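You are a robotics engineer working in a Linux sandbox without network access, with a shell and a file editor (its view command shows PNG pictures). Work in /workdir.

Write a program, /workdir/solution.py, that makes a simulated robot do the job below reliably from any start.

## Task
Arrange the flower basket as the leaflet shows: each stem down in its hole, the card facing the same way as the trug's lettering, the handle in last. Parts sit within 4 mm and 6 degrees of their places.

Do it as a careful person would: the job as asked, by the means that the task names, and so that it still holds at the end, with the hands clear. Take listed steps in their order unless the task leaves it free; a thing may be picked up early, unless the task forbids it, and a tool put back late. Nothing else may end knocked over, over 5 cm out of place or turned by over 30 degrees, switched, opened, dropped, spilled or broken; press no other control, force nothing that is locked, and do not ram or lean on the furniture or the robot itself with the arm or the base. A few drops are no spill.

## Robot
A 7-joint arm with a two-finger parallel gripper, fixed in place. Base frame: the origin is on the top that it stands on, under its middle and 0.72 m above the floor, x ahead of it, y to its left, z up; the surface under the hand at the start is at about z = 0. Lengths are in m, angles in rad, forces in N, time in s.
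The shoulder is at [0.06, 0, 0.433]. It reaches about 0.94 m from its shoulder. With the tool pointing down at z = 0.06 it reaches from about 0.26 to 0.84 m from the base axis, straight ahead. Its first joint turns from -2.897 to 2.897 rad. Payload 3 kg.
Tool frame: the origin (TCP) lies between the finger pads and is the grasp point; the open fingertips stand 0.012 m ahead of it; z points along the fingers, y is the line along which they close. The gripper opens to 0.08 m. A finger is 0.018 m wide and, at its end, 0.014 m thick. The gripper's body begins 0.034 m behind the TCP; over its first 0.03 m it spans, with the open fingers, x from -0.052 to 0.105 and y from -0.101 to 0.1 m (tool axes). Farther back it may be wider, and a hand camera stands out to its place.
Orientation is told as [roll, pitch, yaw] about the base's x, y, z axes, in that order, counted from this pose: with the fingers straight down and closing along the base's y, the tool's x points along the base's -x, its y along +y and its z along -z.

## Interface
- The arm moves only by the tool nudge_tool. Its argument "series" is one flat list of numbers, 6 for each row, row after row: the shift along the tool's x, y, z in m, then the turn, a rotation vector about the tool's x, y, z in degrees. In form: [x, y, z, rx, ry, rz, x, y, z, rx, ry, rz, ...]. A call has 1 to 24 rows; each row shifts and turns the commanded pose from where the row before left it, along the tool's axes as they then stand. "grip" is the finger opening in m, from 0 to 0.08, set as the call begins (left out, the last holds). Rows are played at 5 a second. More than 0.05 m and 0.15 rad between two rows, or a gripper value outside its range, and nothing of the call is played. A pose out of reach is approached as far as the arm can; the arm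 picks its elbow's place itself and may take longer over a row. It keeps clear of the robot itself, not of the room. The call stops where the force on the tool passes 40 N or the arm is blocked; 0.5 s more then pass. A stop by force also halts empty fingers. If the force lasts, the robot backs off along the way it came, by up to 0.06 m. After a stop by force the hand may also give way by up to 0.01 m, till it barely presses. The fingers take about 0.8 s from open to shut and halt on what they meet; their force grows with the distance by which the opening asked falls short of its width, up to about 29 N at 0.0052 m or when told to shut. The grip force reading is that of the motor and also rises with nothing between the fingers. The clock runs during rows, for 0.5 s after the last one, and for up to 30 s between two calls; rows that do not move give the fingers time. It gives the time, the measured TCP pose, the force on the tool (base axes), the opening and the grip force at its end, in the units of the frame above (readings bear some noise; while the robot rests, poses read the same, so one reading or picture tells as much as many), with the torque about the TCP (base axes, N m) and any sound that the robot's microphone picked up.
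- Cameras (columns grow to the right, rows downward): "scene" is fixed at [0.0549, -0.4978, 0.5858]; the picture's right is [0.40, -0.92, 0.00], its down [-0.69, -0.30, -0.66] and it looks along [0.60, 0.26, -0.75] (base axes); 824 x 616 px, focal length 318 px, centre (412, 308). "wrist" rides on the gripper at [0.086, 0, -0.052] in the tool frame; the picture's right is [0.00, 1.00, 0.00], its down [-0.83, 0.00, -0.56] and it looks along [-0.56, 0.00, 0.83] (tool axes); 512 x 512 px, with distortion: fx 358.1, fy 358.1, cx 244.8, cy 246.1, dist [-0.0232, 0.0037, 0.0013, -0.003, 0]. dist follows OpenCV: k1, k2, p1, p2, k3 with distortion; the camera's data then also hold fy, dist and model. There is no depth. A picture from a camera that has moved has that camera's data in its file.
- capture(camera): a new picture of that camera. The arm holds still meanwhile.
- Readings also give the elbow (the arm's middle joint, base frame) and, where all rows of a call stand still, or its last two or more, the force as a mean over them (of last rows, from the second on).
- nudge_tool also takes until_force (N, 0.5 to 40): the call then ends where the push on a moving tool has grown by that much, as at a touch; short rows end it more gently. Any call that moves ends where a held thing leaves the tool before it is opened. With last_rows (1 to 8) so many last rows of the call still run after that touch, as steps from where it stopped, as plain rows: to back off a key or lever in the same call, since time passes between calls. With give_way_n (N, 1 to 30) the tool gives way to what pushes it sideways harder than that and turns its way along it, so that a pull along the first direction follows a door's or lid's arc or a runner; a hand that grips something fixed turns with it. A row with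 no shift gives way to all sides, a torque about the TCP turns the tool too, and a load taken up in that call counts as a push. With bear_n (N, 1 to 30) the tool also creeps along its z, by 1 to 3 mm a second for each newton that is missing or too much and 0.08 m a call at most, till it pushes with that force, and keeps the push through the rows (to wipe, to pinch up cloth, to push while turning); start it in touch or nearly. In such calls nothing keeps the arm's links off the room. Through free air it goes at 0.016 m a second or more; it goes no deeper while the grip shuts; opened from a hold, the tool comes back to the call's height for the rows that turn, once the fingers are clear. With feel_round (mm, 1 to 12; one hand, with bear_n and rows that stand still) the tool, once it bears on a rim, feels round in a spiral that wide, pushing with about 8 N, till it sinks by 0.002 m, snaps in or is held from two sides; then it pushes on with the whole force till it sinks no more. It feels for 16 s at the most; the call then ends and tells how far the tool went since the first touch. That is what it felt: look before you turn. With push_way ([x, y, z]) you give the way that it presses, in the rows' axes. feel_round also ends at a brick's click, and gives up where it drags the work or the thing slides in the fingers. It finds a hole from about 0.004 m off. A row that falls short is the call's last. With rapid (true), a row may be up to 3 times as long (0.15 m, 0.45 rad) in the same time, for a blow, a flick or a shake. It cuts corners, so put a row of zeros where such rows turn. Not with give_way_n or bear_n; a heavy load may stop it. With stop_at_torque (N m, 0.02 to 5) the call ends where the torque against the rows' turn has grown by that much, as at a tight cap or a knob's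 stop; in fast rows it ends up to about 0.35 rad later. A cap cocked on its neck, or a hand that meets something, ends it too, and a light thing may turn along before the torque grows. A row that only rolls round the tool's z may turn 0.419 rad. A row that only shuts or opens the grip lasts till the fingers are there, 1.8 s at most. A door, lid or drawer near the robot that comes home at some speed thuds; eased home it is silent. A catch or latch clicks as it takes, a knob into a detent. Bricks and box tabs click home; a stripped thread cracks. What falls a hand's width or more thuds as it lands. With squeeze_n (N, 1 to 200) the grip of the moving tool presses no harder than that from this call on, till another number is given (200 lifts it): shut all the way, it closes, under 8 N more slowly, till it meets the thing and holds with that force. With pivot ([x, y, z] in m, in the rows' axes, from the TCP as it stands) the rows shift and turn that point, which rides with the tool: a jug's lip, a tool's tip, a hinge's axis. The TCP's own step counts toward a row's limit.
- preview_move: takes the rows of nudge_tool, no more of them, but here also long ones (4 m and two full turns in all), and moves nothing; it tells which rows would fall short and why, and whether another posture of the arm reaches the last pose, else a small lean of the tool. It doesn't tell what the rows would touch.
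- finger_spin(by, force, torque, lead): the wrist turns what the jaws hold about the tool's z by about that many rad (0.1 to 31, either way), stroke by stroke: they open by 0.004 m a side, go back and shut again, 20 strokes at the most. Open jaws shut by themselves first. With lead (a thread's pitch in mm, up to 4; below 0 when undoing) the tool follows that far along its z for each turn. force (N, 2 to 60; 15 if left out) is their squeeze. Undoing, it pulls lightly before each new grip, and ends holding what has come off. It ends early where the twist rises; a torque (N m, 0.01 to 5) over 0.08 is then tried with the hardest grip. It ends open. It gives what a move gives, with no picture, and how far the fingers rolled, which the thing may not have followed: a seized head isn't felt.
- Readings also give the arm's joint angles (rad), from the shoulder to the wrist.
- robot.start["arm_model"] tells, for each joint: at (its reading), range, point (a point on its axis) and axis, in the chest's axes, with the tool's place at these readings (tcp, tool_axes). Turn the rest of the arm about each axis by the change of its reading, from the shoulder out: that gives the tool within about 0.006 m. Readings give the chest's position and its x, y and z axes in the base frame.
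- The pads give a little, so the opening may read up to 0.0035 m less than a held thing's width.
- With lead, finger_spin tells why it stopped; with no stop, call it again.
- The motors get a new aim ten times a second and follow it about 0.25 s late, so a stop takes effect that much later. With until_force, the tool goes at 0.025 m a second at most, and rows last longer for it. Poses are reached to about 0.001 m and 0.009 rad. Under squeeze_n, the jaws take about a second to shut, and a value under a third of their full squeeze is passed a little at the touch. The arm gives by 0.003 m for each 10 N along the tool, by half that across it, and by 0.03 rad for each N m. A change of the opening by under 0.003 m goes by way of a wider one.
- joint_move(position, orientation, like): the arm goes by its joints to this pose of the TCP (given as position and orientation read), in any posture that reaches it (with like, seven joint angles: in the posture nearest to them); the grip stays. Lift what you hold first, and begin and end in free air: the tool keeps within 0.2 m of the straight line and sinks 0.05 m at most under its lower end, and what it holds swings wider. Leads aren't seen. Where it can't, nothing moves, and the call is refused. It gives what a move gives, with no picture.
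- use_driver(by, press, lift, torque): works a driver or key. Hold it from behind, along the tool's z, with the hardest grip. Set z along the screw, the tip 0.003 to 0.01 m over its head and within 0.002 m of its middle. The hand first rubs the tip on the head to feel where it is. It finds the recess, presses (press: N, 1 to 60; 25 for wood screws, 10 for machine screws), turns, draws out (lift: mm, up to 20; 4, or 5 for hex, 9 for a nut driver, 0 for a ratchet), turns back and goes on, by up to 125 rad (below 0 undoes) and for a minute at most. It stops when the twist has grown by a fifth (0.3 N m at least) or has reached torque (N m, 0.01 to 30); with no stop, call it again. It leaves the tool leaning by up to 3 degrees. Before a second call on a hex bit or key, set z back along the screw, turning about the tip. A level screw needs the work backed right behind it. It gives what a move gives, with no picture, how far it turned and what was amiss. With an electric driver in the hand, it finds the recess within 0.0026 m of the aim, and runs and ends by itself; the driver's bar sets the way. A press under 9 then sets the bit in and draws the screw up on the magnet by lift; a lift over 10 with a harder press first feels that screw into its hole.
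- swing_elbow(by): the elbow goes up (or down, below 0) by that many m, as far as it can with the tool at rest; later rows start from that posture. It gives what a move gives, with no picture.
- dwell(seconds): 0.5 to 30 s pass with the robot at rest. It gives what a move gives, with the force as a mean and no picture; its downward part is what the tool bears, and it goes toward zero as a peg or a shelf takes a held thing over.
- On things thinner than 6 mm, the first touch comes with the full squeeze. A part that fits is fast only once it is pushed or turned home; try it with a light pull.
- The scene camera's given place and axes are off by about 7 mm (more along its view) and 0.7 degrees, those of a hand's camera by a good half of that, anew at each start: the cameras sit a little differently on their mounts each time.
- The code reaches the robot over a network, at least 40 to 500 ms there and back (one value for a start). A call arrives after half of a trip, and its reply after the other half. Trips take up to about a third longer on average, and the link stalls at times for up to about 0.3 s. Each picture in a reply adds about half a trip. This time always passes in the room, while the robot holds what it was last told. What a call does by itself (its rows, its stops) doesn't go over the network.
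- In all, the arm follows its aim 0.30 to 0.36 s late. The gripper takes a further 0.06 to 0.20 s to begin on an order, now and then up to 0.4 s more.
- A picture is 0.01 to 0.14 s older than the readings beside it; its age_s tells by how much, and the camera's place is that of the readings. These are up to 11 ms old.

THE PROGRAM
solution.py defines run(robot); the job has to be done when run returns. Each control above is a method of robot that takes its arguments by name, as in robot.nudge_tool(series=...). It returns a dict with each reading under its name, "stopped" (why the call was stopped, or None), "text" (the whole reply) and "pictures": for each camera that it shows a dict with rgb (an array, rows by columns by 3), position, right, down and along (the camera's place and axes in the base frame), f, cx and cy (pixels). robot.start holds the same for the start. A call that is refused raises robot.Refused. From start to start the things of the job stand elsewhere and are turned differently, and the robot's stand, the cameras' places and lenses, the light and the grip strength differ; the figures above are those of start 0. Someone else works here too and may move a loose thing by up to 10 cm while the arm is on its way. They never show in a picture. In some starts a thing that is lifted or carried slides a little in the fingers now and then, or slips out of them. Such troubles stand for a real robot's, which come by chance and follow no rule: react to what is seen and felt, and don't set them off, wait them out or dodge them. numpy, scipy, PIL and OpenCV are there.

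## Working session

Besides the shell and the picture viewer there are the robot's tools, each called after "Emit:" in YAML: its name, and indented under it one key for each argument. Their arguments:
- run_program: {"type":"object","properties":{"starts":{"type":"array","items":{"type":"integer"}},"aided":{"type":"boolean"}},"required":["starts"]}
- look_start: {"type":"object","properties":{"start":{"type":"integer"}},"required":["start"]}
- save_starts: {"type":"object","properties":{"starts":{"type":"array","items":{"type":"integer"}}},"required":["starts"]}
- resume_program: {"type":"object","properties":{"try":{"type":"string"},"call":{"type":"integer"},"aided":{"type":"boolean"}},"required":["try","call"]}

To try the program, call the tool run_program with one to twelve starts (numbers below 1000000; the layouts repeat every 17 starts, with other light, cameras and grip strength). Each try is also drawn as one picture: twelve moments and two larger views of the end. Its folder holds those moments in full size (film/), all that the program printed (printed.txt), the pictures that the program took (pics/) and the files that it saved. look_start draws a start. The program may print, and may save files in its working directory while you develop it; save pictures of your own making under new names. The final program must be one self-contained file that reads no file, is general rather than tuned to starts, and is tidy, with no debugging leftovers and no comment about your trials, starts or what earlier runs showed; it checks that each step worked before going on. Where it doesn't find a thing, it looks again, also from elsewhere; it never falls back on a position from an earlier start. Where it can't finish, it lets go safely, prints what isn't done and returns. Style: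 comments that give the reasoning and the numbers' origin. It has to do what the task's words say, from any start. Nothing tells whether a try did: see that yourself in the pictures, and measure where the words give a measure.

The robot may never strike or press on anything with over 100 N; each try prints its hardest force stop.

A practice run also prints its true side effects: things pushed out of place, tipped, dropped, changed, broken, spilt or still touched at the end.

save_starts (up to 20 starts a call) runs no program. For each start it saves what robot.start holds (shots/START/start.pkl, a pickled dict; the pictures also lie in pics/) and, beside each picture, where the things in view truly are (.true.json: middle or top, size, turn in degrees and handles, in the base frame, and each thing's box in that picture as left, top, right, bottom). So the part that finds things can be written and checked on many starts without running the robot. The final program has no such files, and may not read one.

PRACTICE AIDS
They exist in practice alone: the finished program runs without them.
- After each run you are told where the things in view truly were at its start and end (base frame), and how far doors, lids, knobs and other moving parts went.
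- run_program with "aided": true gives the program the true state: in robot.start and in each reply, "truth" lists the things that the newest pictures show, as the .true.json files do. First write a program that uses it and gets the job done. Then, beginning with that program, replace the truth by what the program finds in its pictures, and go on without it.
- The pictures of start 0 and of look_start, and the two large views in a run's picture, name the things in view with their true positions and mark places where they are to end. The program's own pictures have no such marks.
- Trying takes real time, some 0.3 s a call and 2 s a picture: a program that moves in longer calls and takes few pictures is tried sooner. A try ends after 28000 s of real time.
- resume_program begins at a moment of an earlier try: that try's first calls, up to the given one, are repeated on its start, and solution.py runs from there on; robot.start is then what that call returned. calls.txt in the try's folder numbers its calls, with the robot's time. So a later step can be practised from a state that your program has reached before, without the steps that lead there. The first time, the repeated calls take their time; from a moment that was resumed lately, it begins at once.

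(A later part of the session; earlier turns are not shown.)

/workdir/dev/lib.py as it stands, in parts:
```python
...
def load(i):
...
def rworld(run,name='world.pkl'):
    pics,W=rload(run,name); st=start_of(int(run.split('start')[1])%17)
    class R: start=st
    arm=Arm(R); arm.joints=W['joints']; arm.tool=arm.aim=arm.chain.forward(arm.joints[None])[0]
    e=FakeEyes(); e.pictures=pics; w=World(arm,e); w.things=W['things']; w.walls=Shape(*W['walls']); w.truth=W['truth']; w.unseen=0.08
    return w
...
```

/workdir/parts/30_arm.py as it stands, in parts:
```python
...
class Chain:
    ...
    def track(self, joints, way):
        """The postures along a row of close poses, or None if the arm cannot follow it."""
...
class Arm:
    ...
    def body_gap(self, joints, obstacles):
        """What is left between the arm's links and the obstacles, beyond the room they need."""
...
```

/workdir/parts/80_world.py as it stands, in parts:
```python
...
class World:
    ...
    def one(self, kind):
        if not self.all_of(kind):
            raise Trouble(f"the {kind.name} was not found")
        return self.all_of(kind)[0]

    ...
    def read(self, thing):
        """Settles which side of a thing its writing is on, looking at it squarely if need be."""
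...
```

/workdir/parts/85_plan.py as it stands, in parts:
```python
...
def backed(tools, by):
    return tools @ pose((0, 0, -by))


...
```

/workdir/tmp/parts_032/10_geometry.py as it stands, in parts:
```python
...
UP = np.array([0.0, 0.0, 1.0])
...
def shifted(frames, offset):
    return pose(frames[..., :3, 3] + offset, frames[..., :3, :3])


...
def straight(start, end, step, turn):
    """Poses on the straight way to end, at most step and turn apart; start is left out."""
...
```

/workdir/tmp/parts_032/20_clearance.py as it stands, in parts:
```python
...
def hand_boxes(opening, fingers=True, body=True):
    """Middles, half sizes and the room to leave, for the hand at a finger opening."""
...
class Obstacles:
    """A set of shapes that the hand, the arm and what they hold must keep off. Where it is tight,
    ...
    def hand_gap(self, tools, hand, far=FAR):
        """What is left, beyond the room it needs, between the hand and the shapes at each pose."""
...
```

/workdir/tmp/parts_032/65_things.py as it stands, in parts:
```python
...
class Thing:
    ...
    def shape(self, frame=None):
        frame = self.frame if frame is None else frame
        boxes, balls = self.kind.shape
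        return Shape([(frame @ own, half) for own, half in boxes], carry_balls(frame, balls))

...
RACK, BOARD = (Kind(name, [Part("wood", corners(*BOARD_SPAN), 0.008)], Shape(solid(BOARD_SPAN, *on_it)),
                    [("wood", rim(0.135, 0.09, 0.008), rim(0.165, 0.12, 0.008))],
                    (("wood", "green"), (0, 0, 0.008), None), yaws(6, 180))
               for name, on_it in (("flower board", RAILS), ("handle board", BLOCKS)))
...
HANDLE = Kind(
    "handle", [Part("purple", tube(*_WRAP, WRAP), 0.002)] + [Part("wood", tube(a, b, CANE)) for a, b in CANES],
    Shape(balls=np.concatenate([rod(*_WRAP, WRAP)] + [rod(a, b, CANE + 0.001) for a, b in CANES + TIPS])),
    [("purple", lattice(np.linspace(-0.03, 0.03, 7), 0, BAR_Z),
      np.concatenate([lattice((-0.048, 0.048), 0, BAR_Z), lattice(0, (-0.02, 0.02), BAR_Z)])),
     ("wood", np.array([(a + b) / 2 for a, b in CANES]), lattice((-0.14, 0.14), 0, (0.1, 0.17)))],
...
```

```bash
cd /workdir; export OMP_NUM_THREADS=1; sed -n '600,604p' runs/033_start111/calls.txt | cut -c1-200; grep -n "ARM_ROOM =\|ARM_ROOM, " parts/*.py | head -2; sed -n '/    def withdraw/,/    def [a-z_]*(self.*$/p' parts/30_arm.py | head -40;  sed -n '/    def exits/,/    def /p' parts/30_arm.py | head -30; grep -n "self.links = " -B6 -A12 parts/30_arm.py | cut -c1-150; cat > tmp/g7.py <<'E'
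exec(open('/workdir/dev/lib.py').read())
w=rworld('033_start111'); a=w.arm; H=Obstacles([w.one(HANDLE).shape()]); Bo=Obstacles([w.one(BOARD).shape()])
W=pickle.load(open('/workdir/runs/033_start111/end.pkl','rb')); m=[m for m in W['pics'] if m['call']==571][0]
q,T=m['joints'],m['tool']
stops=[T,shifted(T,-0.052*UP)]; stops+=[backed(stops[-1],0.04)]; stops+=[backed(stops[-1],0.04)]
for s,e in zip(stops,stops[1:]):
    Q=a.chain.track(q,straight(s,e,0.02,0.1)); q=Q[-1]; print(q.round(2),a.body_gap(Q,H),a.body_gap(Q,Bo),H.hand_gap(e[None],hand_boxes(0.05)),Bo.hand_gap(e[None],hand_boxes(0.05)))
E
python3 -W ignore tmp/g7.py 2>&1 | tail -4 | cut -c1-200
```

```text
600 959.9 s nudge_tool
601 961.2 s nudge_tool
602 963.8 s nudge_tool
603 965.4 s nudge_tool
604 966.2 s preview_move
parts/20_clearance.py:48:ARM_ROOM = 0.015
    def withdraw(self, obstacles, height=0.0):
        """Goes straight out to free air, and on up, if it can, till the hand is well over a height."""
        _, joints, stops = next(self.exits(self.joints, self.aim, obstacles), (0, self.joints, [self.aim]))
        end, lack = stops[-1], height + 0.04 - self.lowest(stops[-1])
        for rise in np.array([1, 0.6, 0.3] if lack > 0.005 and height else []) * lack:
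            after = self._straight_way(joints, end, shifted(end, rise * UP), obstacles, 0.012)
            if after is not None and self.chain.strain(after) < self.chain.strain(joints) + 0.4 \
                    and self._gaps(shifted(end, rise * UP)[None], after[None], obstacles)[0] > 0.027:
                stops.append(shifted(end, rise * UP))
                break
        if len(stops) > 1:
            self.line(*stops[1:], step=0.025)

    def _branches(self, tree, other, obstacles, room):
    def exits(self, joints, tool, obstacles, room=SWING_ROOMS[0]):
        """Yields the Ways to free air that lie straight from a pose, nearest first. Up is tried
        first, then back, then aslant."""
        inward = unit((self.chain.points[0] - tool[:3, 3]) * (1, 1, 0))
        inward *= np.clip(4 * norm((tool[:3, 3] - self.chain.points[0])[:2]) - 1.8, -0.4, 0.6)
        ways = unit([UP, UP - 0.4 * tool[:3, 2], UP + inward, -tool[:3, 2], *cone(0.6, 1.1, count=8)])
        hand = hand_boxes(max(self.opening, self.width))
        for length in (0.0, 0.07, 0.14, 0.22, 0.32):
            ends = shifted(tool, length * ways[:None if length else 1])
            ends = ends[np.minimum(obstacles.hand_gap(ends, hand), obstacles.load_gap(ends, self.load)) > room + 0.002]
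            for end in ends:
                after = self._straight_way(joints, tool, end, obstacles, 0.008)
                if after is not None and self._gaps(end[None], after[None], obstacles)[0] > room + 0.002:
                    yield Way(length, after, [tool, end] if length else [tool])
                    break

    def _detours(self, obstacles, room):
33-        self.tool = chest @ pose(model["tcp"], np.transpose(model["tool_axes"]))
34-        self.crosses = np.cross(np.eye(3), self.axes[:, None])
35-        # Balls round the links, each with the joint it rides on: upper arm, elbow, forearm,
36-        # wrist. The forearm's flat half and the wrist's cap lie on the right of the arm.
37-        shoulder, upper, elbow, wrist = self.points[1:5]
38-        left, along = self.axes[5], self.axes[4]
39:        self.links = [(2, rod((shoulder + upper) / 2, upper, 0.07)),
40-                      (3, rod(elbow - 0.05 * self.axes[3], elbow + 0.05 * self.axes[3], 0.07)),
41-                      (4, rod(wrist - 0.33 * along, wrist - 0.2 * along, 0.065)),
42-                      (4, rod(wrist - 0.2 * along - 0.05 * left, wrist - 0.08 * left, 0.045)),
43-                      (5, rod(wrist - 0.07 * left, wrist, 0.058))]
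44-
45-    def motions(self, joints):
46-        """How each link has moved from the model's posture: n x 7 poses."""
47-        angle = (joints - self.rest)[..., None, None]
48-        rotation = np.eye(3) + np.sin(angle) * self.crosses \
49-            + (1 - np.cos(angle)) * (self.crosses @ self.crosses)
50-        result = pose(self.points - (rotation @ self.points[..., None])[..., 0], rotation)
51-        for joint in range(1, 7):
[-0.76  0.64  0.05  2.67  1.39  1.44 -0.18] [0.0562 0.0446 0.0343] [0.066  0.0679 0.0699] [0.0303] [0.06]
[-0.81  0.63 -0.03  2.65  1.27  1.48 -0.16] [0.0246 0.0167] [0.0749 0.0816] [0.0112] [0.06]
[-0.86  0.62 -0.1   2.62  1.16  1.52 -0.14] [0.0093 0.0028] [0.0899 0.0995] [-0.0068] [0.06]
```

```bash
cd /workdir; export OMP_NUM_THREADS=1; grep -n "grip_width" -B6 -A4 parts/30_arm.py | cut -c1-140; cat parts/99_run.py | tail -12; sed -n '/fits = \[fitted/,/merit, frame/p' parts/88_gauge.py; dev/mk.sh dev/x_log.py dev/x_run.py
```

```text
137-        self.aim, self.opening = self.tool, self.width
138-
139-    def _read(self, reply):
140-        rotation = Rotation.from_euler("xyz", reply["orientation"]).as_matrix() @ TOOL_DOWN
141-        self.tool = pose(reply["position"], rotation)
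142-        self.joints = np.array(reply["joint angles"])
143:        self.width, self.stopped = reply["grip_width"], reply["stopped"]
144-
145-    # -- Calls ---------------------------------------------------------------------------------
146-
147-    def _rows(self, way):

def run(robot):
    job = Job(robot)
    try:
        job.world.survey()
        job.build()
    except (Trouble, robot.Refused) as trouble:
        print(f"Giving up: {trouble}.")
    finally:
        job.finish()
    undone = job.basket.undone() if job.world.all_of(TRUG) else STEPS
    print("Not done: " + "; ".join(slot.name for slot in undone) if undone else "The basket is arranged.")
    fits = [fitted(thing.frame @ pose((x, 0, 0)), 4 * abs(x))
            for x in (np.arange(-5, 6) * 0.005 if thing.kind is HANDLE else [0])]
    if max(merit for merit, _ in fits) < (0.8 if thing.kind is HANDLE else 0.9):
        slides, turns, _ = lattice(np.linspace(-0.012, 0.008, 6), np.linspace(-0.7, 0.7, 15), 0).T
        fits += map(fitted, slipped(thing.frame, pivot, slides, turns), 0.05 + 4 * np.abs(slides) + 0.2 * np.abs(turns))
    merit, frame = max(fits, key=lambda fit: fit[0])
3130 solution.py
```

Emit:
run_program:
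  starts: [114,115,116,117,119,120,121,122,123,124,125,126]

```text
start 114: the program ran to its end; ended at 1278 s after 844 calls; force stops 0; side effects: none; picture: runs/034_start114/film.png
truly, at the start (base frame, m): blue wooden trug middle [0.329, 0.039, 0.025], turned -90.0 degrees; green foam brick middle [0.439, -0.306, 0.029], turned 82.0 degrees; red chenille rose middle [0.368, 0.524, 0.023], turned 40.0 degrees; red chenille rose middle [0.425, 0.247, 0.015], turned 36.0 degrees; pink chenille rose middle [0.243, 0.525, 0.023], turned -1.0 degrees; pink chenille rose middle [0.212, 0.029, 0.015], turned 126.0 degrees; white chenille daisy middle [0.142, 0.481, 0.012], turned -63.0 degrees; white chenille daisy middle [0.185, 0.229, 0.016], turned -26.0 degrees; chenille lavender sprig middle [0.373, 0.415, 0.081], turned -91.0 degrees; chenille lavender sprig middle [0.37, 0.314, 0.081], turned -91.0 degrees; chenille sunflower middle [0.257, 0.45, 0.036], turned -56.0 degrees; greeting card pick middle [0.254, -0.272, 0.045], turned -79.0 degrees; cane handle middle [0.3, -0.263, 0.109], turned -79.0 degrees; basket leaflet middle [0.554, 0.167, 0.133], turned -91.0 degrees
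truly, at the end (base frame, m): blue wooden trug middle [0.329, 0.038, 0.025], turned -90.0 degrees; green foam brick middle [0.329, 0.037, 0.041], turned 90.0 degrees; red chenille rose middle [0.314, 0.116, 0.078], turned -14.0 degrees; red chenille rose middle [0.314, -0.042, 0.078], turned -60.0 degrees; pink chenille rose middle [0.312, -0.003, 0.078], turned -149.0 degrees; pink chenille rose middle [0.313, 0.076, 0.078], turned -31.0 degrees; white chenille daisy middle [0.346, 0.075, 0.096], turned -73.0 degrees; white chenille daisy middle [0.346, 0.0, 0.096], turned -105.0 degrees; chenille lavender sprig middle [0.345, -0.045, 0.115], turned 151.0 degrees; chenille lavender sprig middle [0.346, 0.121, 0.114], turned -104.0 degrees; chenille sunflower middle [0.343, 0.035, 0.113], turned -90.0 degrees; greeting card pick middle [0.311, 0.037, 0.079], turned -87.0 degrees; cane handle middle [0.329, 0.038, 0.123], turned -90.0 degrees; basket leaflet middle [0.554, 0.167, 0.133], turned -91.0 degrees; handle board middle [0.231, -0.275, 0.018], turned -79.0 degrees
undone 0 cpu 144 calls 844

start 115: the program ran to its end; ended at 1811 s after 922 calls; force stops 0; side effects: none; picture: runs/034_start115/film.png
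truly, at the start (base frame, m): blue wooden trug middle [0.321, 0.183, 0.025], turned -25.0 degrees; green foam brick middle [0.339, -0.156, 0.037], turned -115.0 degrees; red chenille rose middle [0.44, 0.458, 0.015], turned 14.0 degrees; red chenille rose middle [0.19, 0.606, 0.015], turned 118.0 degrees; pink chenille rose middle [0.387, 0.555, 0.023], turned -28.0 degrees; pink chenille rose middle [0.438, 0.352, 0.015], turned -154.0 degrees; white chenille daisy middle [0.276, 0.672, 0.011], turned 106.0 degrees; white chenille daisy middle [0.195, 0.54, 0.016], turned -15.0 degrees; chenille lavender sprig middle [0.383, 0.506, 0.081], turned -90.0 degrees; chenille lavender sprig middle [0.381, 0.405, 0.081], turned -90.0 degrees; chenille sunflower middle [0.153, 0.349, 0.019], turned -118.0 degrees; greeting card pick middle [0.41, -0.189, 0.045], turned -115.0 degrees; cane handle middle [0.452, -0.208, 0.109], turned -115.0 degrees; flower board middle [0.308, 0.455, 0.017], turned -90.0 degrees
truly, at the end (base frame, m): blue wooden trug middle [0.321, 0.183, 0.025], turned -25.0 degrees; green foam brick middle [0.323, 0.183, 0.041], turned 155.0 degrees; red chenille rose middle [0.389, 0.136, 0.078], turned 135.0 degrees; red chenille rose middle [0.242, 0.203, 0.078], turned 136.0 degrees; pink chenille rose middle [0.279, 0.186, 0.078], turned 30.0 degrees; pink chenille rose middle [0.353, 0.152, 0.078], turned 149.0 degrees; white chenille daisy middle [0.295, 0.215, 0.096], turned 103.0 degrees; white chenille daisy middle [0.368, 0.18, 0.096], turned -31.0 degrees; chenille lavender sprig middle [0.26, 0.232, 0.114], turned -122.0 degrees; chenille lavender sprig middle [0.4, 0.161, 0.114], turned -75.0 degrees; chenille sunflower middle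 [0.332, 0.199, 0.113], turned -62.0 degrees; greeting card pick middle [0.314, 0.168, 0.079], turned -25.0 degrees; cane handle middle [0.321, 0.183, 0.123], turned 155.0 degrees; basket leaflet middle [0.569, 0.271, 0.133], turned -90.0 degrees; handle board middle [0.389, -0.179, 0.018], turned -115.0 degrees
Trying again: the red rose slipped out.
Trying again: the lavender slipped out.
undone 0 cpu 170 calls 922

start 116: the program ran to its end; ended at 1171 s after 685 calls; force stops 0; side effects: none; picture: runs/034_start116/film.png
truly, at the start (base frame, m): blue wooden trug middle [0.362, -0.019, 0.025], turned 138.0 degrees; green foam brick middle [0.21, -0.259, 0.037], turned -139.0 degrees; red chenille rose middle [0.592, 0.044, 0.023], turned -107.0 degrees; red chenille rose middle [0.691, 0.358, 0.015], turned 173.0 degrees; pink chenille rose middle [0.764, 0.268, 0.01], turned 15.0 degrees; pink chenille rose middle [0.537, -0.018, 0.015], turned -28.0 degrees; white chenille daisy middle [0.432, 0.098, 0.012], turned -148.0 degrees; white chenille daisy middle [0.766, 0.143, 0.016], turned -2.0 degrees; chenille lavender sprig middle [0.697, 0.149, 0.081], turned -136.0 degrees; chenille lavender sprig middle [0.623, 0.08, 0.081], turned -136.0 degrees; chenille sunflower middle [0.614, 0.161, 0.079], turned -136.0 degrees; greeting card pick middle [0.261, -0.317, 0.045], turned -139.0 degrees; cane handle middle [0.292, -0.353, 0.109], turned -139.0 degrees
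truly, at the end (base frame, m): blue wooden trug middle [0.362, -0.019, 0.025], turned 138.0 degrees; green foam brick middle [0.362, -0.021, 0.041], turned -42.0 degrees; red chenille rose middle [0.432, -0.063, 0.078], turned 179.0 degrees; red chenille rose middle [0.313, 0.045, 0.078], turned 0.0 degrees; pink chenille rose middle [0.403, -0.036, 0.078], turned 91.0 degrees; pink chenille rose middle [0.342, 0.018, 0.078], turned 0.0 degrees; white chenille daisy middle [0.383, -0.059, 0.096], turned -101.0 degrees; white chenille daisy middle [0.324, -0.007, 0.096], turned -106.0 degrees; chenille lavender sprig middle [0.294, 0.02, 0.115], turned -61.0 degrees; chenille lavender sprig middle [0.411, -0.087, 0.115], turned -173.0 degrees; chenille sunflower middle [0.352, -0.035, 0.113], turned -157.0 degrees; greeting card pick middle [0.374, -0.007, 0.079], turned 138.0 degrees; cane handle middle [0.362, -0.019, 0.123], turned 138.0 degrees; handle board middle [0.246, -0.3, 0.018], turned -139.0 degrees; basket leaflet middle [0.645, -0.152, 0.133], turned -136.0 degrees
Trying again: there is no room to set the pink rose down as it is held.
undone 0 cpu 235 calls 685

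start 117: the program ran to its end; ended at 1876 s after 1205 calls; force stops 0; side effects: none; picture: runs/034_start117/film.png
truly, at the start (base frame, m): blue wooden trug middle [0.308, 0.36, 0.025], turned -90.0 degrees; green foam brick middle [0.27, 0.028, 0.037], turned 105.0 degrees; red chenille rose middle [0.171, 0.515, 0.015], turned 95.0 degrees; red chenille rose middle [0.218, 0.721, 0.028], turned 9.0 degrees; pink chenille rose middle [0.38, 0.424, 0.015], turned -19.0 degrees; pink chenille rose middle [0.47, 0.703, 0.01], turned -11.0 degrees; white chenille daisy middle [0.158, 0.622, 0.011], turned 29.0 degrees; white chenille daisy middle [0.235, 0.219, 0.012], turned 179.0 degrees; chenille lavender sprig middle [0.383, 0.706, 0.081], turned -90.0 degrees; chenille lavender sprig middle [0.381, 0.605, 0.081], turned -90.0 degrees; chenille sunflower middle [0.268, 0.75, 0.019], turned -172.0 degrees; greeting card pick middle [0.385, 0.043, 0.045], turned -82.0 degrees; cane handle middle [0.432, 0.049, 0.109], turned -82.0 degrees
truly, at the end (base frame, m): blue wooden trug middle [0.308, 0.36, 0.025], turned -90.0 degrees; green foam brick middle [0.309, 0.359, 0.041], turned -90.0 degrees; red chenille rose middle [0.294, 0.278, 0.078], turned 177.0 degrees; red chenille rose middle [0.294, 0.44, 0.078], turned -120.0 degrees; pink chenille rose middle [0.294, 0.4, 0.078], turned -14.0 degrees; pink chenille rose middle [0.294, 0.32, 0.078], turned 154.0 degrees; white chenille daisy middle [0.324, 0.401, 0.096], turned 88.0 degrees; white chenille daisy middle [0.324, 0.321, 0.096], turned -45.0 degrees; chenille lavender sprig middle [0.352, 0.294, 0.069], turned -112.0 degrees; chenille lavender sprig middle [0.327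, 0.442, 0.114], turned -146.0 degrees; chenille sunflower middle [0.327, 0.362, 0.113], turned 0.0 degrees; greeting card pick middle [0.291, 0.36, 0.079], turned -92.0 degrees; cane handle middle [0.435, 0.049, 0.109], turned -82.0 degrees; basket leaflet middle [0.542, 0.434, 0.133], turned -92.0 degrees; handle board middle [0.363, 0.038, 0.018], turned -82.0 degrees
Trying again: the pink rose slipped out.
Trying again: the fingers did not get the pink rose.
Trying again: the fingers did not get the pink rose.
Trying again: the pink rose slipped out.
Trying again: the fingers did not get the daisy.
Trying again: the lavender is not in its place.
Trying again: no lavender was found.
Trying again: no lavender was found.
EXC Trouble('no lavender can be found')
undone 2 cpu 199 calls 1205

start 119: the program ran to its end; ended at 973 s after 638 calls; force stops 2, the hardest at 49 N; side effects: none; picture: runs/034_start119/film.png
truly, at the start (base frame, m): blue wooden trug middle [0.238, -0.425, 0.025], turned 6.0 degrees; green foam brick middle [0.205, -0.728, 0.037], turned -72.0 degrees; red chenille rose middle [0.465, -0.087, 0.01], turned -11.0 degrees; red chenille rose middle [0.356, -0.046, 0.023], turned 171.0 degrees; pink chenille rose middle [0.152, -0.256, 0.009], turned -171.0 degrees; pink chenille rose middle [0.431, -0.47, 0.015], turned -39.0 degrees; white chenille daisy middle [0.218, -0.119, 0.02], turned -5.0 degrees; white chenille daisy middle [0.415, -0.268, 0.012], turned -25.0 degrees; chenille lavender sprig middle [0.383, -0.094, 0.081], turned -90.0 degrees; chenille lavender sprig middle [0.382, -0.195, 0.081], turned -90.0 degrees; chenille sunflower middle [0.401, 0.038, 0.015], turned -99.0 degrees; greeting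 card pick middle [0.279, -0.703, 0.045], turned -72.0 degrees; cane handle middle [0.324, -0.688, 0.109], turned -72.0 degrees; basket leaflet middle [0.568, -0.34, 0.133], turned -90.0 degrees; flower board middle [0.308, -0.145, 0.017], turned -90.0 degrees
truly, at the end (base frame, m): blue wooden trug middle [0.238, -0.425, 0.025], turned 6.0 degrees; green foam brick middle [0.239, -0.425, 0.041], turned 6.0 degrees; red chenille rose middle [0.465, -0.087, 0.01], turned -11.0 degrees; red chenille rose middle [0.356, -0.046, 0.023], turned 171.0 degrees; pink chenille rose middle [0.152, -0.256, 0.009], turned -171.0 degrees; pink chenille rose middle [0.431, -0.47, 0.015], turned -39.0 degrees; white chenille daisy middle [0.218, -0.119, 0.02], turned -5.0 degrees; white chenille daisy middle [0.415, -0.268, 0.012], turned -25.0 degrees; chenille lavender sprig middle [0.383, -0.094, 0.081], turned -90.0 degrees; chenille lavender sprig middle [0.382, -0.195, 0.081], turned -90.0 degrees; chenille sunflower middle [0.401, 0.038, 0.015], turned -99.0 degrees; greeting card pick middle [0.408, -0.594, 0.045], turned -29.0 degrees; cane handle middle [0.434, -0.551, 0.109], turned -30.0 degrees; handle board middle [0.397, -0.615, 0.018], turned -30.0 degrees; basket leaflet middle [0.571, -0.333, 0.133], turned -90.0 degrees
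Trying again: the brick is no longer where it was.
Trying again: no card was found.
Trying again: no card was found.
EXC Trouble('no card can be found')
undone 11 cpu 105 calls 638

start 120: the program ran to its end; ended at 1722 s after 843 calls; force stops 0; side effects: none; picture: runs/034_start120/film.png
truly, at the start (base frame, m): blue wooden trug middle [0.363, 0.003, 0.025], turned -51.0 degrees; green foam brick middle [0.619, -0.2, 0.037], turned 107.0 degrees; red chenille rose middle [0.196, 0.021, 0.015], turned -34.0 degrees; red chenille rose middle [0.317, 0.316, 0.01], turned 13.0 degrees; pink chenille rose middle [0.301, -0.043, 0.015], turned 89.0 degrees; pink chenille rose middle [0.206, 0.442, 0.015], turned -111.0 degrees; white chenille daisy middle [0.39, 0.206, 0.012], turned -170.0 degrees; white chenille daisy middle [0.203, 0.114, 0.016], turned -50.0 degrees; chenille lavender sprig middle [0.196, 0.346, 0.081], turned -45.0 degrees; chenille lavender sprig middle [0.266, 0.273, 0.081], turned -45.0 degrees; chenille sunflower middle [0.124, 0.398, 0.019], turned -156.0 degrees; greeting card pick middle [0.688, -0.155, 0.045], turned -74.0 degrees; cane handle middle [0.733, -0.142, 0.109], turned -74.0 degrees; basket leaflet middle [0.5, 0.302, 0.133], turned -45.0 degrees; flower board middle [0.179, 0.257, 0.017], turned -45.0 degrees
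truly, at the end (base frame, m): blue wooden trug middle [0.363, 0.003, 0.025], turned -51.0 degrees; green foam brick middle [0.365, 0.003, 0.041], turned -51.0 degrees; red chenille rose middle [0.3, 0.055, 0.078], turned -14.0 degrees; red chenille rose middle [0.403, -0.068, 0.078], turned 46.0 degrees; pink chenille rose middle [0.376, -0.038, 0.078], turned -119.0 degrees; pink chenille rose middle [0.326, 0.024, 0.078], turned 3.0 degrees; white chenille daisy middle [0.403, -0.019, 0.096], turned -90.0 degrees; white chenille daisy middle [0.351, 0.047, 0.096], turned -60.0 degrees; chenille lavender sprig middle [0.329, 0.075, 0.114], turned -105.0 degrees; chenille lavender sprig middle [0.429, -0.051, 0.114], turned -120.0 degrees; chenille sunflower middle [0.376, 0.016, 0.113], turned -75.0 degrees; greeting card pick middle [0.351, -0.008, 0.079], turned -51.0 degrees; cane handle middle [0.361, 0.002, 0.123], turned 129.0 degrees
Trying again: the red rose is not where it was put.
Trying again: the daisy slipped out.
undone 0 cpu 174 calls 843

start 121: the program ran to its end; ended at 1295 s after 783 calls; force stops 0; side effects: none; picture: runs/034_start121/film.png
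truly, at the start (base frame, m): blue wooden trug middle [0.33, 0.143, 0.025], turned -87.0 degrees; green foam brick middle [0.263, -0.148, 0.037], turned -94.0 degrees; red chenille rose middle [0.431, 0.48, 0.015], turned 149.0 degrees; red chenille rose middle [0.43, 0.172, 0.015], turned -48.0 degrees; pink chenille rose middle [0.315, 0.683, 0.036], turned 37.0 degrees; pink chenille rose middle [0.437, 0.382, 0.015], turned -174.0 degrees; white chenille daisy middle [0.283, 0.649, 0.011], turned 178.0 degrees; white chenille daisy middle [0.193, 0.16, 0.012], turned 171.0 degrees; chenille lavender sprig middle [0.378, 0.499, 0.081], turned -92.0 degrees; chenille lavender sprig middle [0.374, 0.398, 0.081], turned -92.0 degrees; chenille sunflower middle [0.398, 0.567, 0.019], turned 123.0 degrees; greeting card pick middle [0.341, -0.154, 0.045], turned -94.0 degrees; cane handle middle [0.388, -0.157, 0.109], turned -94.0 degrees; basket leaflet middle [0.568, 0.26, 0.133], turned -90.0 degrees; flower board middle [0.302, 0.45, 0.017], turned -92.0 degrees
truly, at the end (base frame, m): blue wooden trug middle [0.33, 0.143, 0.025], turned -87.0 degrees; green foam brick middle [0.331, 0.142, 0.041], turned -87.0 degrees; red chenille rose middle [0.312, 0.22, 0.078], turned -45.0 degrees; red chenille rose middle [0.319, 0.06, 0.078], turned -15.0 degrees; pink chenille rose middle [0.314, 0.181, 0.078], turned 0.0 degrees; pink chenille rose middle [0.316, 0.102, 0.078], turned -120.0 degrees; white chenille daisy middle [0.347, 0.182, 0.096], turned 29.0 degrees; white chenille daisy middle [0.349, 0.105, 0.096], turned -60.0 degrees; chenille lavender sprig middle [0.352, 0.06, 0.114], turned 169.0 degrees; chenille lavender sprig middle [0.34, 0.223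, 0.114], turned -56.0 degrees; chenille sunflower middle [0.345, 0.146, 0.113], turned -35.0 degrees; greeting card pick middle [0.313, 0.141, 0.079], turned -87.0 degrees; cane handle middle [0.33, 0.143, 0.123], turned -87.0 degrees; basket leaflet middle [0.568, 0.26, 0.133], turned -90.0 degrees; flower board middle [0.302, 0.45, 0.017], turned -92.0 degrees
Trying again: the brick is no longer where it was.
undone 0 cpu 148 calls 783

start 122: the program ran to its end; ended at 1445 s after 767 calls; force stops 0; side effects: none; picture: runs/034_start122/film.png
truly, at the start (base frame, m): blue wooden trug middle [0.225, 0.383, 0.025], turned 1.0 degrees; green foam brick middle [0.281, -0.062, 0.037], turned 115.0 degrees; red chenille rose middle [0.254, 0.49, 0.015], turned 53.0 degrees; red chenille rose middle [0.14, 0.818, 0.015], turned 175.0 degrees; pink chenille rose middle [0.394, 0.478, 0.015], turned 128.0 degrees; pink chenille rose middle [0.194, 0.712, 0.023], turned 66.0 degrees; white chenille daisy middle [0.168, 0.474, 0.012], turned -136.0 degrees; white chenille daisy middle [0.175, 0.292, 0.017], turned 15.0 degrees; chenille lavender sprig middle [0.388, 0.707, 0.081], turned -91.0 degrees; chenille lavender sprig middle [0.384, 0.606, 0.081], turned -91.0 degrees; chenille sunflower middle [0.205, 0.574, 0.019], turned -24.0 degrees; greeting card pick middle [0.329, 0.019, 0.045], turned -71.0 degrees; cane handle middle [0.373, 0.034, 0.109], turned -71.0 degrees
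truly, at the end (base frame, m): blue wooden trug middle [0.225, 0.383, 0.025], turned 1.0 degrees; green foam brick middle [0.226, 0.384, 0.041], turned 1.0 degrees; red chenille rose middle [0.307, 0.369, 0.078], turned -44.0 degrees; red chenille rose middle [0.147, 0.366, 0.078], turned -15.0 degrees; pink chenille rose middle [0.188, 0.368, 0.078], turned 0.0 degrees; pink chenille rose middle [0.265, 0.369, 0.078], turned -104.0 degrees; white chenille daisy middle [0.188, 0.399, 0.096], turned -46.0 degrees; white chenille daisy middle [0.267, 0.403, 0.096], turned -29.0 degrees; chenille lavender sprig middle [0.303, 0.402, 0.115], turned -158.0 degrees; chenille lavender sprig middle [0.144, 0.4, 0.114], turned -108.0 degrees; chenille sunflower middle [0.229, 0.398, 0.113], turned -3.0 degrees; greeting card pick middle [0.226, 0.366, 0.079], turned 1.0 degrees; cane handle middle [0.226, 0.383, 0.123], turned 1.0 degrees; basket leaflet middle [0.556, 0.41, 0.133], turned -87.0 degrees; handle board middle [0.308, 0.01, 0.018], turned -71.0 degrees
undone 0 cpu 124 calls 767

start 123: the program ran to its end; ended at 1144 s after 738 calls; force stops 0; side effects: none; picture: runs/034_start123/film.png
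truly, at the start (base frame, m): blue wooden trug middle [0.554, -0.09, 0.025], turned -54.0 degrees; green foam brick middle [0.703, -0.426, 0.037], turned -29.0 degrees; red chenille rose middle [0.308, -0.069, 0.015], turned -68.0 degrees; red chenille rose middle [0.47, 0.124, 0.015], turned 155.0 degrees; pink chenille rose middle [0.222, -0.002, 0.01], turned 55.0 degrees; pink chenille rose middle [0.538, 0.081, 0.015], turned -144.0 degrees; white chenille daisy middle [0.327, 0.086, 0.02], turned -125.0 degrees; white chenille daisy middle [0.376, 0.254, 0.012], turned -172.0 degrees; chenille lavender sprig middle [0.337, 0.204, 0.081], turned -45.0 degrees; chenille lavender sprig middle [0.408, 0.132, 0.081], turned -45.0 degrees; chenille sunflower middle [0.372, -0.167, 0.015], turned 102.0 degrees; greeting card pick middle [0.74, -0.357, 0.045], turned -29.0 degrees; cane handle middle [0.763, -0.316, 0.109], turned -29.0 degrees
truly, at the end (base frame, m): blue wooden trug middle [0.554, -0.089, 0.025], turned -54.0 degrees; green foam brick middle [0.554, -0.087, 0.041], turned -54.0 degrees; red chenille rose middle [0.495, -0.031, 0.078], turned 82.0 degrees; red chenille rose middle [0.588, -0.16, 0.078], turned 164.0 degrees; pink chenille rose middle [0.564, -0.128, 0.078], turned 46.0 degrees; pink chenille rose middle [0.518, -0.065, 0.078], turned 46.0 degrees; white chenille daisy middle [0.59, -0.113, 0.096], turned -61.0 degrees; white chenille daisy middle [0.544, -0.048, 0.096], turned -91.0 degrees; chenille lavender sprig middle [0.616, -0.144, 0.114], turned -121.0 degrees; chenille lavender sprig middle [0.522, -0.015, 0.115], turned -146.0 degrees; chenille sunflower middle [0.57, -0.078, 0.113], turned -103.0 degrees; greeting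 card pick middle [0.539, -0.098, 0.079], turned -53.0 degrees; cane handle middle [0.558, -0.086, 0.123], turned -54.0 degrees; basket leaflet middle [0.642, 0.161, 0.133], turned -45.0 degrees; flower board middle [0.32, 0.115, 0.017], turned -45.0 degrees
Trying again: the red rose is not where it was put.
Trying again: the handle slipped out.
undone 0 cpu 124 calls 738

start 124: the program ran to its end; ended at 1171 s after 730 calls; force stops 0; side effects: none; picture: runs/034_start124/film.png
truly, at the start (base frame, m): blue wooden trug middle [0.12, 0.366, 0.025], turned 175.0 degrees; green foam brick middle [0.279, 0.043, 0.037], turned -71.0 degrees; red chenille rose middle [0.259, 0.546, 0.023], turned -180.0 degrees; red chenille rose middle [0.195, 0.286, 0.015], turned 40.0 degrees; pink chenille rose middle [0.352, 0.458, 0.015], turned 44.0 degrees; pink chenille rose middle [0.322, 0.282, 0.015], turned -68.0 degrees; white chenille daisy middle [0.198, 0.711, 0.015], turned -148.0 degrees; white chenille daisy middle [0.167, 0.594, 0.016], turned -113.0 degrees; chenille lavender sprig middle [0.377, 0.657, 0.081], turned -98.0 degrees; chenille lavender sprig middle [0.362, 0.557, 0.081], turned -98.0 degrees; chenille sunflower middle [0.416, 0.743, 0.019], turned -82.0 degrees; greeting card pick middle [0.353, 0.068, 0.045], turned -71.0 degrees; cane handle middle [0.397, 0.084, 0.109], turned -71.0 degrees
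truly, at the end (base frame, m): blue wooden trug middle [0.12, 0.366, 0.025], turned 175.0 degrees; green foam brick middle [0.122, 0.366, 0.041], turned -5.0 degrees; red chenille rose middle [0.043, 0.388, 0.078], turned 45.0 degrees; red chenille rose middle [0.204, 0.373, 0.078], turned -75.0 degrees; pink chenille rose middle [0.164, 0.377, 0.078], turned -59.0 degrees; pink chenille rose middle [0.083, 0.385, 0.078], turned 135.0 degrees; white chenille daisy middle [0.079, 0.355, 0.096], turned -17.0 degrees; white chenille daisy middle [0.162, 0.347, 0.096], turned -10.0 degrees; chenille lavender sprig middle [0.043, 0.355, 0.114], turned -139.0 degrees; chenille lavender sprig middle [0.203, 0.343, 0.114], turned -131.0 degrees; chenille sunflower middle [0.119, 0.352, 0.113], turned -15.0 degrees; greeting card pick middle [0.123, 0.384, 0.079], turned 174.0 degrees; cane handle middle [0.12, 0.366, 0.123], turned -5.0 degrees; flower board middle [0.296, 0.616, 0.017], turned -98.0 degrees; basket leaflet middle [0.565, 0.473, 0.133], turned -87.0 degrees
undone 0 cpu 114 calls 730

start 125: the program ran to its end; ended at 1267 s after 775 calls; force stops 0; side effects: none; picture: runs/034_start125/film.png
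truly, at the start (base frame, m): blue wooden trug middle [0.388, -0.034, 0.025], turned -139.0 degrees; green foam brick middle [0.462, -0.111, 0.029], turned 54.0 degrees; red chenille rose middle [0.484, 0.255, 0.015], turned -25.0 degrees; red chenille rose middle [0.542, 0.317, 0.015], turned -85.0 degrees; pink chenille rose middle [0.458, 0.155, 0.023], turned 53.0 degrees; pink chenille rose middle [0.341, 0.057, 0.015], turned 45.0 degrees; white chenille daisy middle [0.713, 0.35, 0.012], turned -122.0 degrees; white chenille daisy middle [0.758, 0.288, 0.016], turned 103.0 degrees; chenille lavender sprig middle [0.727, 0.152, 0.081], turned -137.0 degrees; chenille lavender sprig middle [0.651, 0.085, 0.081], turned -137.0 degrees; chenille sunflower middle [0.556, 0.029, 0.015], turned 86.0 degrees; greeting card pick middle [0.121, -0.236, 0.045], turned -136.0 degrees; cane handle middle [0.154, -0.27, 0.109], turned -136.0 degrees; flower board middle [0.639, 0.173, 0.017], turned -137.0 degrees
truly, at the end (base frame, m): blue wooden trug middle [0.388, -0.034, 0.025], turned -139.0 degrees; green foam brick middle [0.389, -0.035, 0.041], turned 41.0 degrees; red chenille rose middle [0.317, -0.076, 0.078], turned -61.0 degrees; red chenille rose middle [0.438, 0.029, 0.078], turned -15.0 degrees; pink chenille rose middle [0.408, 0.002, 0.078], turned -105.0 degrees; pink chenille rose middle [0.348, -0.051, 0.078], turned -171.0 degrees; white chenille daisy middle [0.429, -0.023, 0.096], turned -86.0 degrees; white chenille daisy middle [0.369, -0.076, 0.096], turned -90.0 degrees; chenille lavender sprig middle [0.341, -0.097, 0.114], turned -126.0 degrees; chenille lavender sprig middle [0.46, 0.005, 0.115], turned -111.0 degrees; chenille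 sunflower middle [0.397, -0.049, 0.113], turned -1.0 degrees; greeting card pick middle [0.378, -0.021, 0.079], turned -140.0 degrees; cane handle middle [0.388, -0.034, 0.123], turned -138.0 degrees
undone 0 cpu 142 calls 775

start 126: the program ran to its end; ended at 1349 s after 880 calls; force stops 0; side effects: none; picture: runs/034_start126/film.png
truly, at the start (base frame, m): blue wooden trug middle [0.392, 0.15, 0.025], turned 78.0 degrees; green foam brick middle [0.271, -0.216, 0.037], turned 65.0 degrees; red chenille rose middle [0.247, 0.536, 0.023], turned -1.0 degrees; red chenille rose middle [0.163, 0.524, 0.015], turned 40.0 degrees; pink chenille rose middle [0.212, 0.339, 0.015], turned 49.0 degrees; pink chenille rose middle [0.183, 0.134, 0.015], turned -42.0 degrees; white chenille daisy middle [0.195, 0.414, 0.011], turned -51.0 degrees; white chenille daisy middle [0.264, 0.193, 0.012], turned -30.0 degrees; chenille lavender sprig middle [0.408, 0.535, 0.081], turned -86.0 degrees; chenille lavender sprig middle [0.413, 0.434, 0.081], turned -86.0 degrees; chenille sunflower middle [0.292, 0.442, 0.036], turned -54.0 degrees; greeting card pick middle [0.352, -0.18, 0.045], turned -104.0 degrees; cane handle middle [0.398, -0.191, 0.109], turned -104.0 degrees; basket leaflet middle [0.568, 0.26, 0.133], turned -90.0 degrees
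truly, at the end (base frame, m): blue wooden trug middle [0.392, 0.15, 0.025], turned 78.0 degrees; green foam brick middle [0.393, 0.151, 0.041], turned -102.0 degrees; red chenille rose middle [0.425, 0.225, 0.078], turned -29.0 degrees; red chenille rose middle [0.391, 0.069, 0.078], turned 135.0 degrees; pink chenille rose middle [0.415, 0.187, 0.078], turned 61.0 degrees; pink chenille rose middle [0.399, 0.108, 0.078], turned -29.0 degrees; white chenille daisy middle [0.368, 0.117, 0.096], turned -60.0 degrees; white chenille daisy middle [0.384, 0.196, 0.096], turned -13.0 degrees; chenille lavender sprig middle [0.393, 0.23, 0.114], turned -175.0 degrees; chenille lavender sprig middle [0.361, 0.079, 0.114], turned -90.0 degrees; chenille sunflower middle [0.374, 0.155, 0.113], turned -75.0 degrees; greeting card pick middle [0.41, 0.148, 0.079], turned 78.0 degrees; cane handle middle [0.389, 0.15, 0.123], turned -102.0 degrees; basket leaflet middle [0.568, 0.26, 0.133], turned -90.0 degrees
undone 0 cpu 142 calls 880
```

```bash
cd /workdir; sed 's/ z\[[^]]*\]//g; s/  */ /g' runs/034_start119/log.txt | grep -v "present\|stem end\|above\|rows \[\|sweep\|went \[[0-9, S']*\] True" | awk '/START <handle board/{f=1} f' | grep -v "START <[rpdls]" | head -64 | cut -c1-200
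```

```text
[239|384|50] START <handle board [ 0.255 -0.707 0.018]>
[239|384|50] START <brick [ 0.201 -0.726 0.047]>
[239|384|54] PLAN brick in the trug 0.388 <brick [ 0.201 -0.726 0.047]> 0/w54/z54/o80 False
[243|394|54] stays <brick [ 0.201 -0.726 0.047]> <brick [ 0.201 -0.726 0.047]> 1 0 1 True
[243|394|54] MISHAP the brick is no longer where it was
[250|404|55] stays <handle board [ 0.255 -0.707 0.018]> <handle board [ 0.255 -0.707 0.018]> 2 0.0122 1 True
[250|404|55] follow <handle board [ 0.255 -0.707 0.018]> <handle board [ 0.257 -0.709 0.018]> <handle board [ 0.396 -0.614 0.018]> 0.0203 0.721
[250|404|55] guesses brick 0.875 0.177
[256|412|56] settle <brick [ 0.378 -0.647 0.037]> 2 0.943 0.902 [0.78 0.78 0.29 0.86 0.65 0.36 0.87 0.65]
[256|412|56] guesses handle 1 0.946 0.723 0.596 0.53 0.509 0.483 0.46 0.412 0.41 0.259 0.121
[259|416|57] settle <handle [ 0.361 -0.675 0.109]> 2 0.02 0.00358 [-0.28 0.02 0.02]
[266|428|58] settle <handle [ 0.433 -0.551 0.109]> 2 0.722 0.798 [ 0.63 0.63 -0. ]
[266|428|58] guesses card 1 0.682 0.682 0.659 0.655 0.638 0.619 0.562 0.446 0.432 0.368 0.356 0.353 0.329 0.181
[274|442|59] settle <card [ 0.405 -0.6 0.046]> 2 0.579 0.678 [-0.11 0.49 0.02 0.18]
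[283|455|60] settle <card [ 0.412 -0.305 0.071]> 2 0.147 0.179 [-0.2 -0.09]
[286|459|60] settle <card [ 0.382 -0.369 0.111]> 2 0.0699 0.106 [-0.21 -0.18]
[289|464|61] POSTURE off [ 0.18 -0. -0.18 0. -0.01 -0. 0.01]
[291|466|61] settle <card [ 0.406 -0.597 0.044]> 2 0.579 0.534 [0.35 0.33 0.22]
[298|477|62] settle <card [ 0.67 -0.349 0.049]> 2 0.0488 0 [0.01]
[307|488|63] guesses card 1 0.658 0.485 0.482 0.407 0.368 0.345 0.321 0.281 0.236 0.23 0.2 0.195 0.117 0.105
[312|494|64] settle <card [ 0.407 -0.595 0.043]> 2 0.752 0.645 [0. 0.5 0.15 0.29]
[316|500|64] settle <card [ 0.406 -0.597 0.045]> 2 0.586 0.528 [0.35 0.3 0.03]
[320|505|65] settle <card [ 0.498 -0.45 0.053]> 2 0.296 0.16 [-0.01 -0.03]
[336|527|67] guesses card 1 0.545 0.494 0.482 0.403 0.368 0.346 0.335 0.321 0.279 0.259 0.233 0.206 0.197 0.189
[339|530|67] settle <card [ 0.407 -0.597 0.045]> 2 0.709 0.691 [0. 0.5 0.08 0.19]
[352|549|69] settle <card [ 0.208 -0.157 0.02 ]> 2 0.295 0.239 [-0.03 0. -0.05]
[352|549|69] settle <card [ 0.496 -0.447 0.051]> 2 0.4 0.0781 [-0.01]
[352|549|70] PLAN brick in the trug 0.811 <brick [ 0.378 -0.647 0.037]> 0/w54/z54/o80 False
[361|562|70] stays <brick [ 0.378 -0.647 0.037]> <brick [ 0.377 -0.647 0.037]> 1 1 1 True
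[363|568|70] reached <brick [ 0.377 -0.647 0.037]> [ 0.3 -0.9 -0.9]
[364|570|70] gripped 0.0534 0.054
[370|581|71] gauge brick 0.0512 0.117
[370|581|71] gauge <brick [ 0.202 -0.425 0.111]> <brick [ 0.202 -0.424 0.103]> [-0.4 0.5 7.5] [0.2 0. 0. ] 0.0536
[373|584|72] gauge brick 0.0663 0.116
[373|584|72] gauge <brick [ 0.207 -0.456 0.158]> <brick [ 0.206 -0.456 0.151]> [0.5 0.8 7.1] [0.4 0.5 0. ] 0.0536
[376|587|72] stays <trug [ 0.237 -0.425 0.025]> <trug [ 0.237 -0.425 0.025]> 2 0 0 True
[383|601|72] felt <brick [ 0.237 -0.424 0.041]> [-0.2 -0.7] depth 37.7 of 0.038 False False
[392|614|73] stays <trug [ 0.237 -0.425 0.025]> <trug [ 0.237 -0.425 0.025]> 2 0.801 0.859 True
[392|614|73] stays <brick [ 0.237 -0.425 0.041]> <brick [ 0.238 -0.425 0.041]> 2 0.824 0.568 True
[392|614|73] stays <brick [ 0.238 -0.425 0.041]> <brick [ 0.238 -0.425 0.041]> 2 0.83 0.568 True
[392|614|73] MISHAP no card was found
[399|622|74] stays <trug [ 0.237 -0.425 0.025]> <trug [ 0.237 -0.425 0.025]> 2 0.955 1 True
[399|622|74] stays <handle board [ 0.396 -0.614 0.018]> <handle board [ 0.397 -0.615 0.018]> 2 0.839 0.915 True
[399|622|74] stays <brick [ 0.238 -0.424 0.041]> <brick [ 0.238 -0.425 0.041]> 2 0.971 0.562 True
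[399|622|74] stays <daisy [ 0.414 -0.268 0.012]> <daisy [ 0.414 -0.268 0.012]> 2 0.826 1 True
[399|622|74] stays <pink rose [ 0.43 -0.469 0.015]> <pink rose [ 0.43 -0.469 0.015]> 2 0.845 0.985 True
[399|622|74] stays <pink rose [ 0.151 -0.256 0.01 ]> <pink rose [ 0.151 -0.256 0.01 ]> 2 0.864 1 True
[399|622|74] guesses card 1 0.616 0.555 0.483 0.434 0.416 0.413 0.411 0.387 0.323 0.307 0.186
[406|633|75] settle <card [ 0.385 -0.635 0.045]> 2 0.045 0.183 [-0.07 0.16 0.02 0.22]
[414|644|76] settle <card [ 0.468 -0.47 0.092]> 2 0.0253 0.122 [-0.17]
[423|657|77] settle <card [ 0.213 -0.133 0.045]> 2 0.399 0.182 [-0.14 -0.04]
[423|657|77] settle <card [ 0.484 -0.492 0.065]> 2 0.0731 0.0994 [-0.16]
[430|666|78] settle <card [ 0.495 -0.365 0.114]> 2 0.0253 0.108 [-0.19]
[433|669|79] guesses card 1 0.362 0.359 0.352 0.351 0.348 0.344 0.341 0.321 0.309 0.279 0.273 0.26 0.194
[441|682|80] settle <card [ 0.406 -0.595 0.045]> 2 0.581 0.505 [-0.04 0.32 -0.07 0.25]
[448|694|81] settle <card [ 0.319 -0.916 0.113]> 2 0.0252 0 [-0.29]
[451|697|81] settle <card [ 0.186 -0.964 0.064]> 2 0.0259 0 [-0.29]
[455|701|82] settle <card [ 0.318 -0.928 0.098]> 2 0.0254 0.0102 [-0.28]
[455|701|82] settle <card [ 0.237 -0.914 0.09 ]> 2 0.0256 0 [-0.29]
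[495|765|87] guesses card 1 0.712 0.427 0.378 0.367 0.334 0.333 0.312 0.292 0.272 0.272 0.26 0.226 0.213 0.128
[503|776|88] settle <card [ 0.409 -0.591 0.053]> 2 0.456 0.454 [-0.08 0.24 -0.03 0.22]
[510|786|89] settle <card [ 0.407 -0.594 0.043]> 2 0.406 0.594 [-0.17 0.38 0. ]
[518|800|90] settle <card [ 0.406 -0.597 0.044]> 2 0.531 0.508 [0.31 0.29 0.16]
[518|800|90] settle <card [ 0.492 -0.493 0.045]> 2 0.276 0.188 [0.01]
```

```bash
cd /workdir; sed 's/  */ /g' runs/034_start117/log.txt | grep -v "rows \[\|sweep\|went \[[0-9, S']*\] True\|stays <trug\|stays <brick\|present <[rpds]" | awk '/PLAN lavender/{n++} n>=2' | head -44 | cut -c1-220
```

```text
[799|1288|126] PLAN lavender in hole 5 of the back row 2.82 <lavender [0.041 0.342 0.008] z[-0.06 1. -0.03]> -75/w14/z118/o30 False
[804|1296|127] stays <lavender [0.041 0.342 0.008] z[-0.06 1. -0.03]> <lavender [0.042 0.342 0.008] z[-0.07 1. -0.03]> 1 0.384 1 True
[806|1301|127] reached <lavender [0.041 0.342 0.008] z[-0.06 1. -0.03]> [ 0.7 -0.7 -0.9]
[807|1302|127] gripped 0.008 0.014
[821|1321|128] stem end -0.0006 -13.1 0.91
[821|1321|128] stem end 0.0876 -138 0
[821|1321|128] gauge <lavender [0.21 0.279 0.231] z[-0. 0. 1.]> <lavender [0.21 0.279 0.231] z[ 0.01 -0. 1. ]> [-0.4 0.1 0.1] [ 0. -0.7 0.1] 0.0079
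[825|1325|128] stopped nudge_tool stopped in row 2: the force on the tool changed by as much as was asked; the commanded pos [0.1, 0.4, 1.9]
[825|1325|128] felt <lavender [0.328 0.279 0.172] z[-0. -0. 1.]> [2.6 0. ] depth -29.4 of 0.021 False True
[834|1337|129] stays <card [0.29 0.361 0.079] z[-0.06 0.02 1. ]> <card [0.29 0.36 0.079] z[-0.06 0.01 1. ]> 2 0.403 0.698 True
[842|1347|131] present <lavender [0.324 0.44 0.114] z[0. 0. 1.]> 130 36 0.737
[855|1365|132] stem end -0.0006 45.1 0.34
[855|1365|132] stem end 0.0876 -138 0
[855|1365|132] gauge <lavender [0.342 0.265 0.208] z[ 0. -0. 1.]> <lavender [0.342 0.264 0.208] z[0. 0. 1.]> [-0. 0.1 0. ] [-0.1 -0. -0.4] 0.0077
[859|1368|132] stopped nudge_tool stopped in row 3: the force on the tool changed by as much as was asked; the commanded pos [-0.7, -1.3, 1.9]
[859|1368|132] felt <lavender [0.327 0.281 0.172] z[ 0. -0. 1.]> [1.4 0.9] depth -29.8 of 0.021 False True
[868|1380|134] stays <card [0.29 0.361 0.079] z[-0.06 0.01 1. ]> <card [0.29 0.361 0.079] z[-0.06 0.01 1. ]> 2 0.388 0.702 True
[875|1388|135] present <lavender [0.324 0.441 0.114] z[0. 0. 1.]> 129 36 0.716
[880|1396|136] stem end -0.0006 40.6 0.485
[880|1396|136] stem end 0.0876 -138 0
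[880|1396|136] gauge <lavender [0.198 0.407 0.264] z[-0. -0. 1.]> <lavender [0.198 0.407 0.264] z[-0. -0.01 1. ]> [ 0. 0.1 -0. ] [0.1 0. 0.2] 0.0079
[888|1406|136] above <lavender [0.324 0.279 0.147] z[-0. 0. 1.]>
[890|1411|136] stopped nudge_tool stopped in row 3: the force on the tool changed by as much as was asked; the commanded pos [-0.4, 1.2, 0.6]
[890|1411|136] felt <lavender [0.324 0.279 0.136] z[-0. -0. 1.]> [ 0.3 -0.5] depth 6.63 of 0.021 False True
[896|1418|136] above <lavender [0.321 0.28 0.145] z[0. 0. 1.]>
[898|1424|136] felt <lavender [0.322 0.28 0.123] z[ 0. -0. 1.]> [-2.6 0.4] depth 19.6 of 0.021 False False
[910|1442|137] present <lavender [0.324 0.28 0.114] z[0. 0. 1.]> 36 36 0
[910|1442|137] MISHAP the lavender is not in its place
[917|1449|138] stays <handle board [0.362 0.039 0.018] z[-0. -0. 1.]> <handle board [0.363 0.038 0.018] z[-0. -0. 1.]> 2 0.681 0.995 True
[917|1449|138] follow <handle board [0.363 0.038 0.018] z[-0. -0. 1.]> <handle board [0.364 0.037 0.018] z[-0. -0. 1.]> <handle board [0.364 0.037 0.018] z[-0. 0. 1.]> 0.72 0.72
[917|1449|139] stays <card [0.291 0.36 0.079] z[-0.06 0.01 1. ]> <card [0.291 0.36 0.079] z[-0.04 0.01 1. ]> 2 0.36 0.687 True
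[925|1458|140] present <lavender [0.325 0.44 0.114] z[0. 0. 1.]> 94 36 0.702
[925|1458|140] guesses lavender 0.473 0.461 0.449 0.444 0.441 0.425 0.374 0.355 0.341 0.29 0.241 0.149
[931|1465|141] settle <lavender [0.305 0.426 0.182] z[-0.23 -0.35 -0.91]> 2 0.419 0.194 [-0.25 -0.06 -0.02]
[934|1473|142] settle <lavender [0.267 0.504 0.041] z[-0.64 0.7 -0.31]> 2 0.0593 0.00746 [-0.25]
[938|1480|143] settle <lavender [0.31 0.458 0.096] z[ 0.31 -0.3 0.9 ]> 2 0.423 0.342 [-0.25 0.03 0.12 -0. ]
[941|1484|144] settle <lavender [0.29 0.483 0.073] z[-0.6 0.67 -0.44]> 2 0.0201 0.0197 [-0.28]
[944|1487|145] settle <lavender [0.253 0.517 0.023] z[-0.62 0.73 -0.29]> 2 0.02 0 [-0.19]
[959|1505|148] guesses lavender 0.447 0.344 0.285 0.259 0.255 0.241 0.214 0.197 0.193 0.171 0.128 0.126
[959|1505|149] settle <lavender [0.358 0.284 0.041] z[ 0.2 -0.32 -0.93]> 2 0.364 0.361 [-0.07 -0.03 0.13]
[977|1537|152] POSTURE off [-0.15 0. 0.16 0. -0.02 -0. 0.01]
[1004|1584|154] POSTURE off [-0.21 0.01 0.21 -0. -0.01 -0. 0.01]
[1005|1584|156] guesses lavender 0.488 0.447 0.444 0.385 0.336 0.265 0.241 0.24 0.227 0.174 0.143 0.128
[1011|1596|157] settle <lavender [0.213 0.91 0.133] z[ 0.35 -0.85 0.4 ]> 2 0.02 0 [-0.3]
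```

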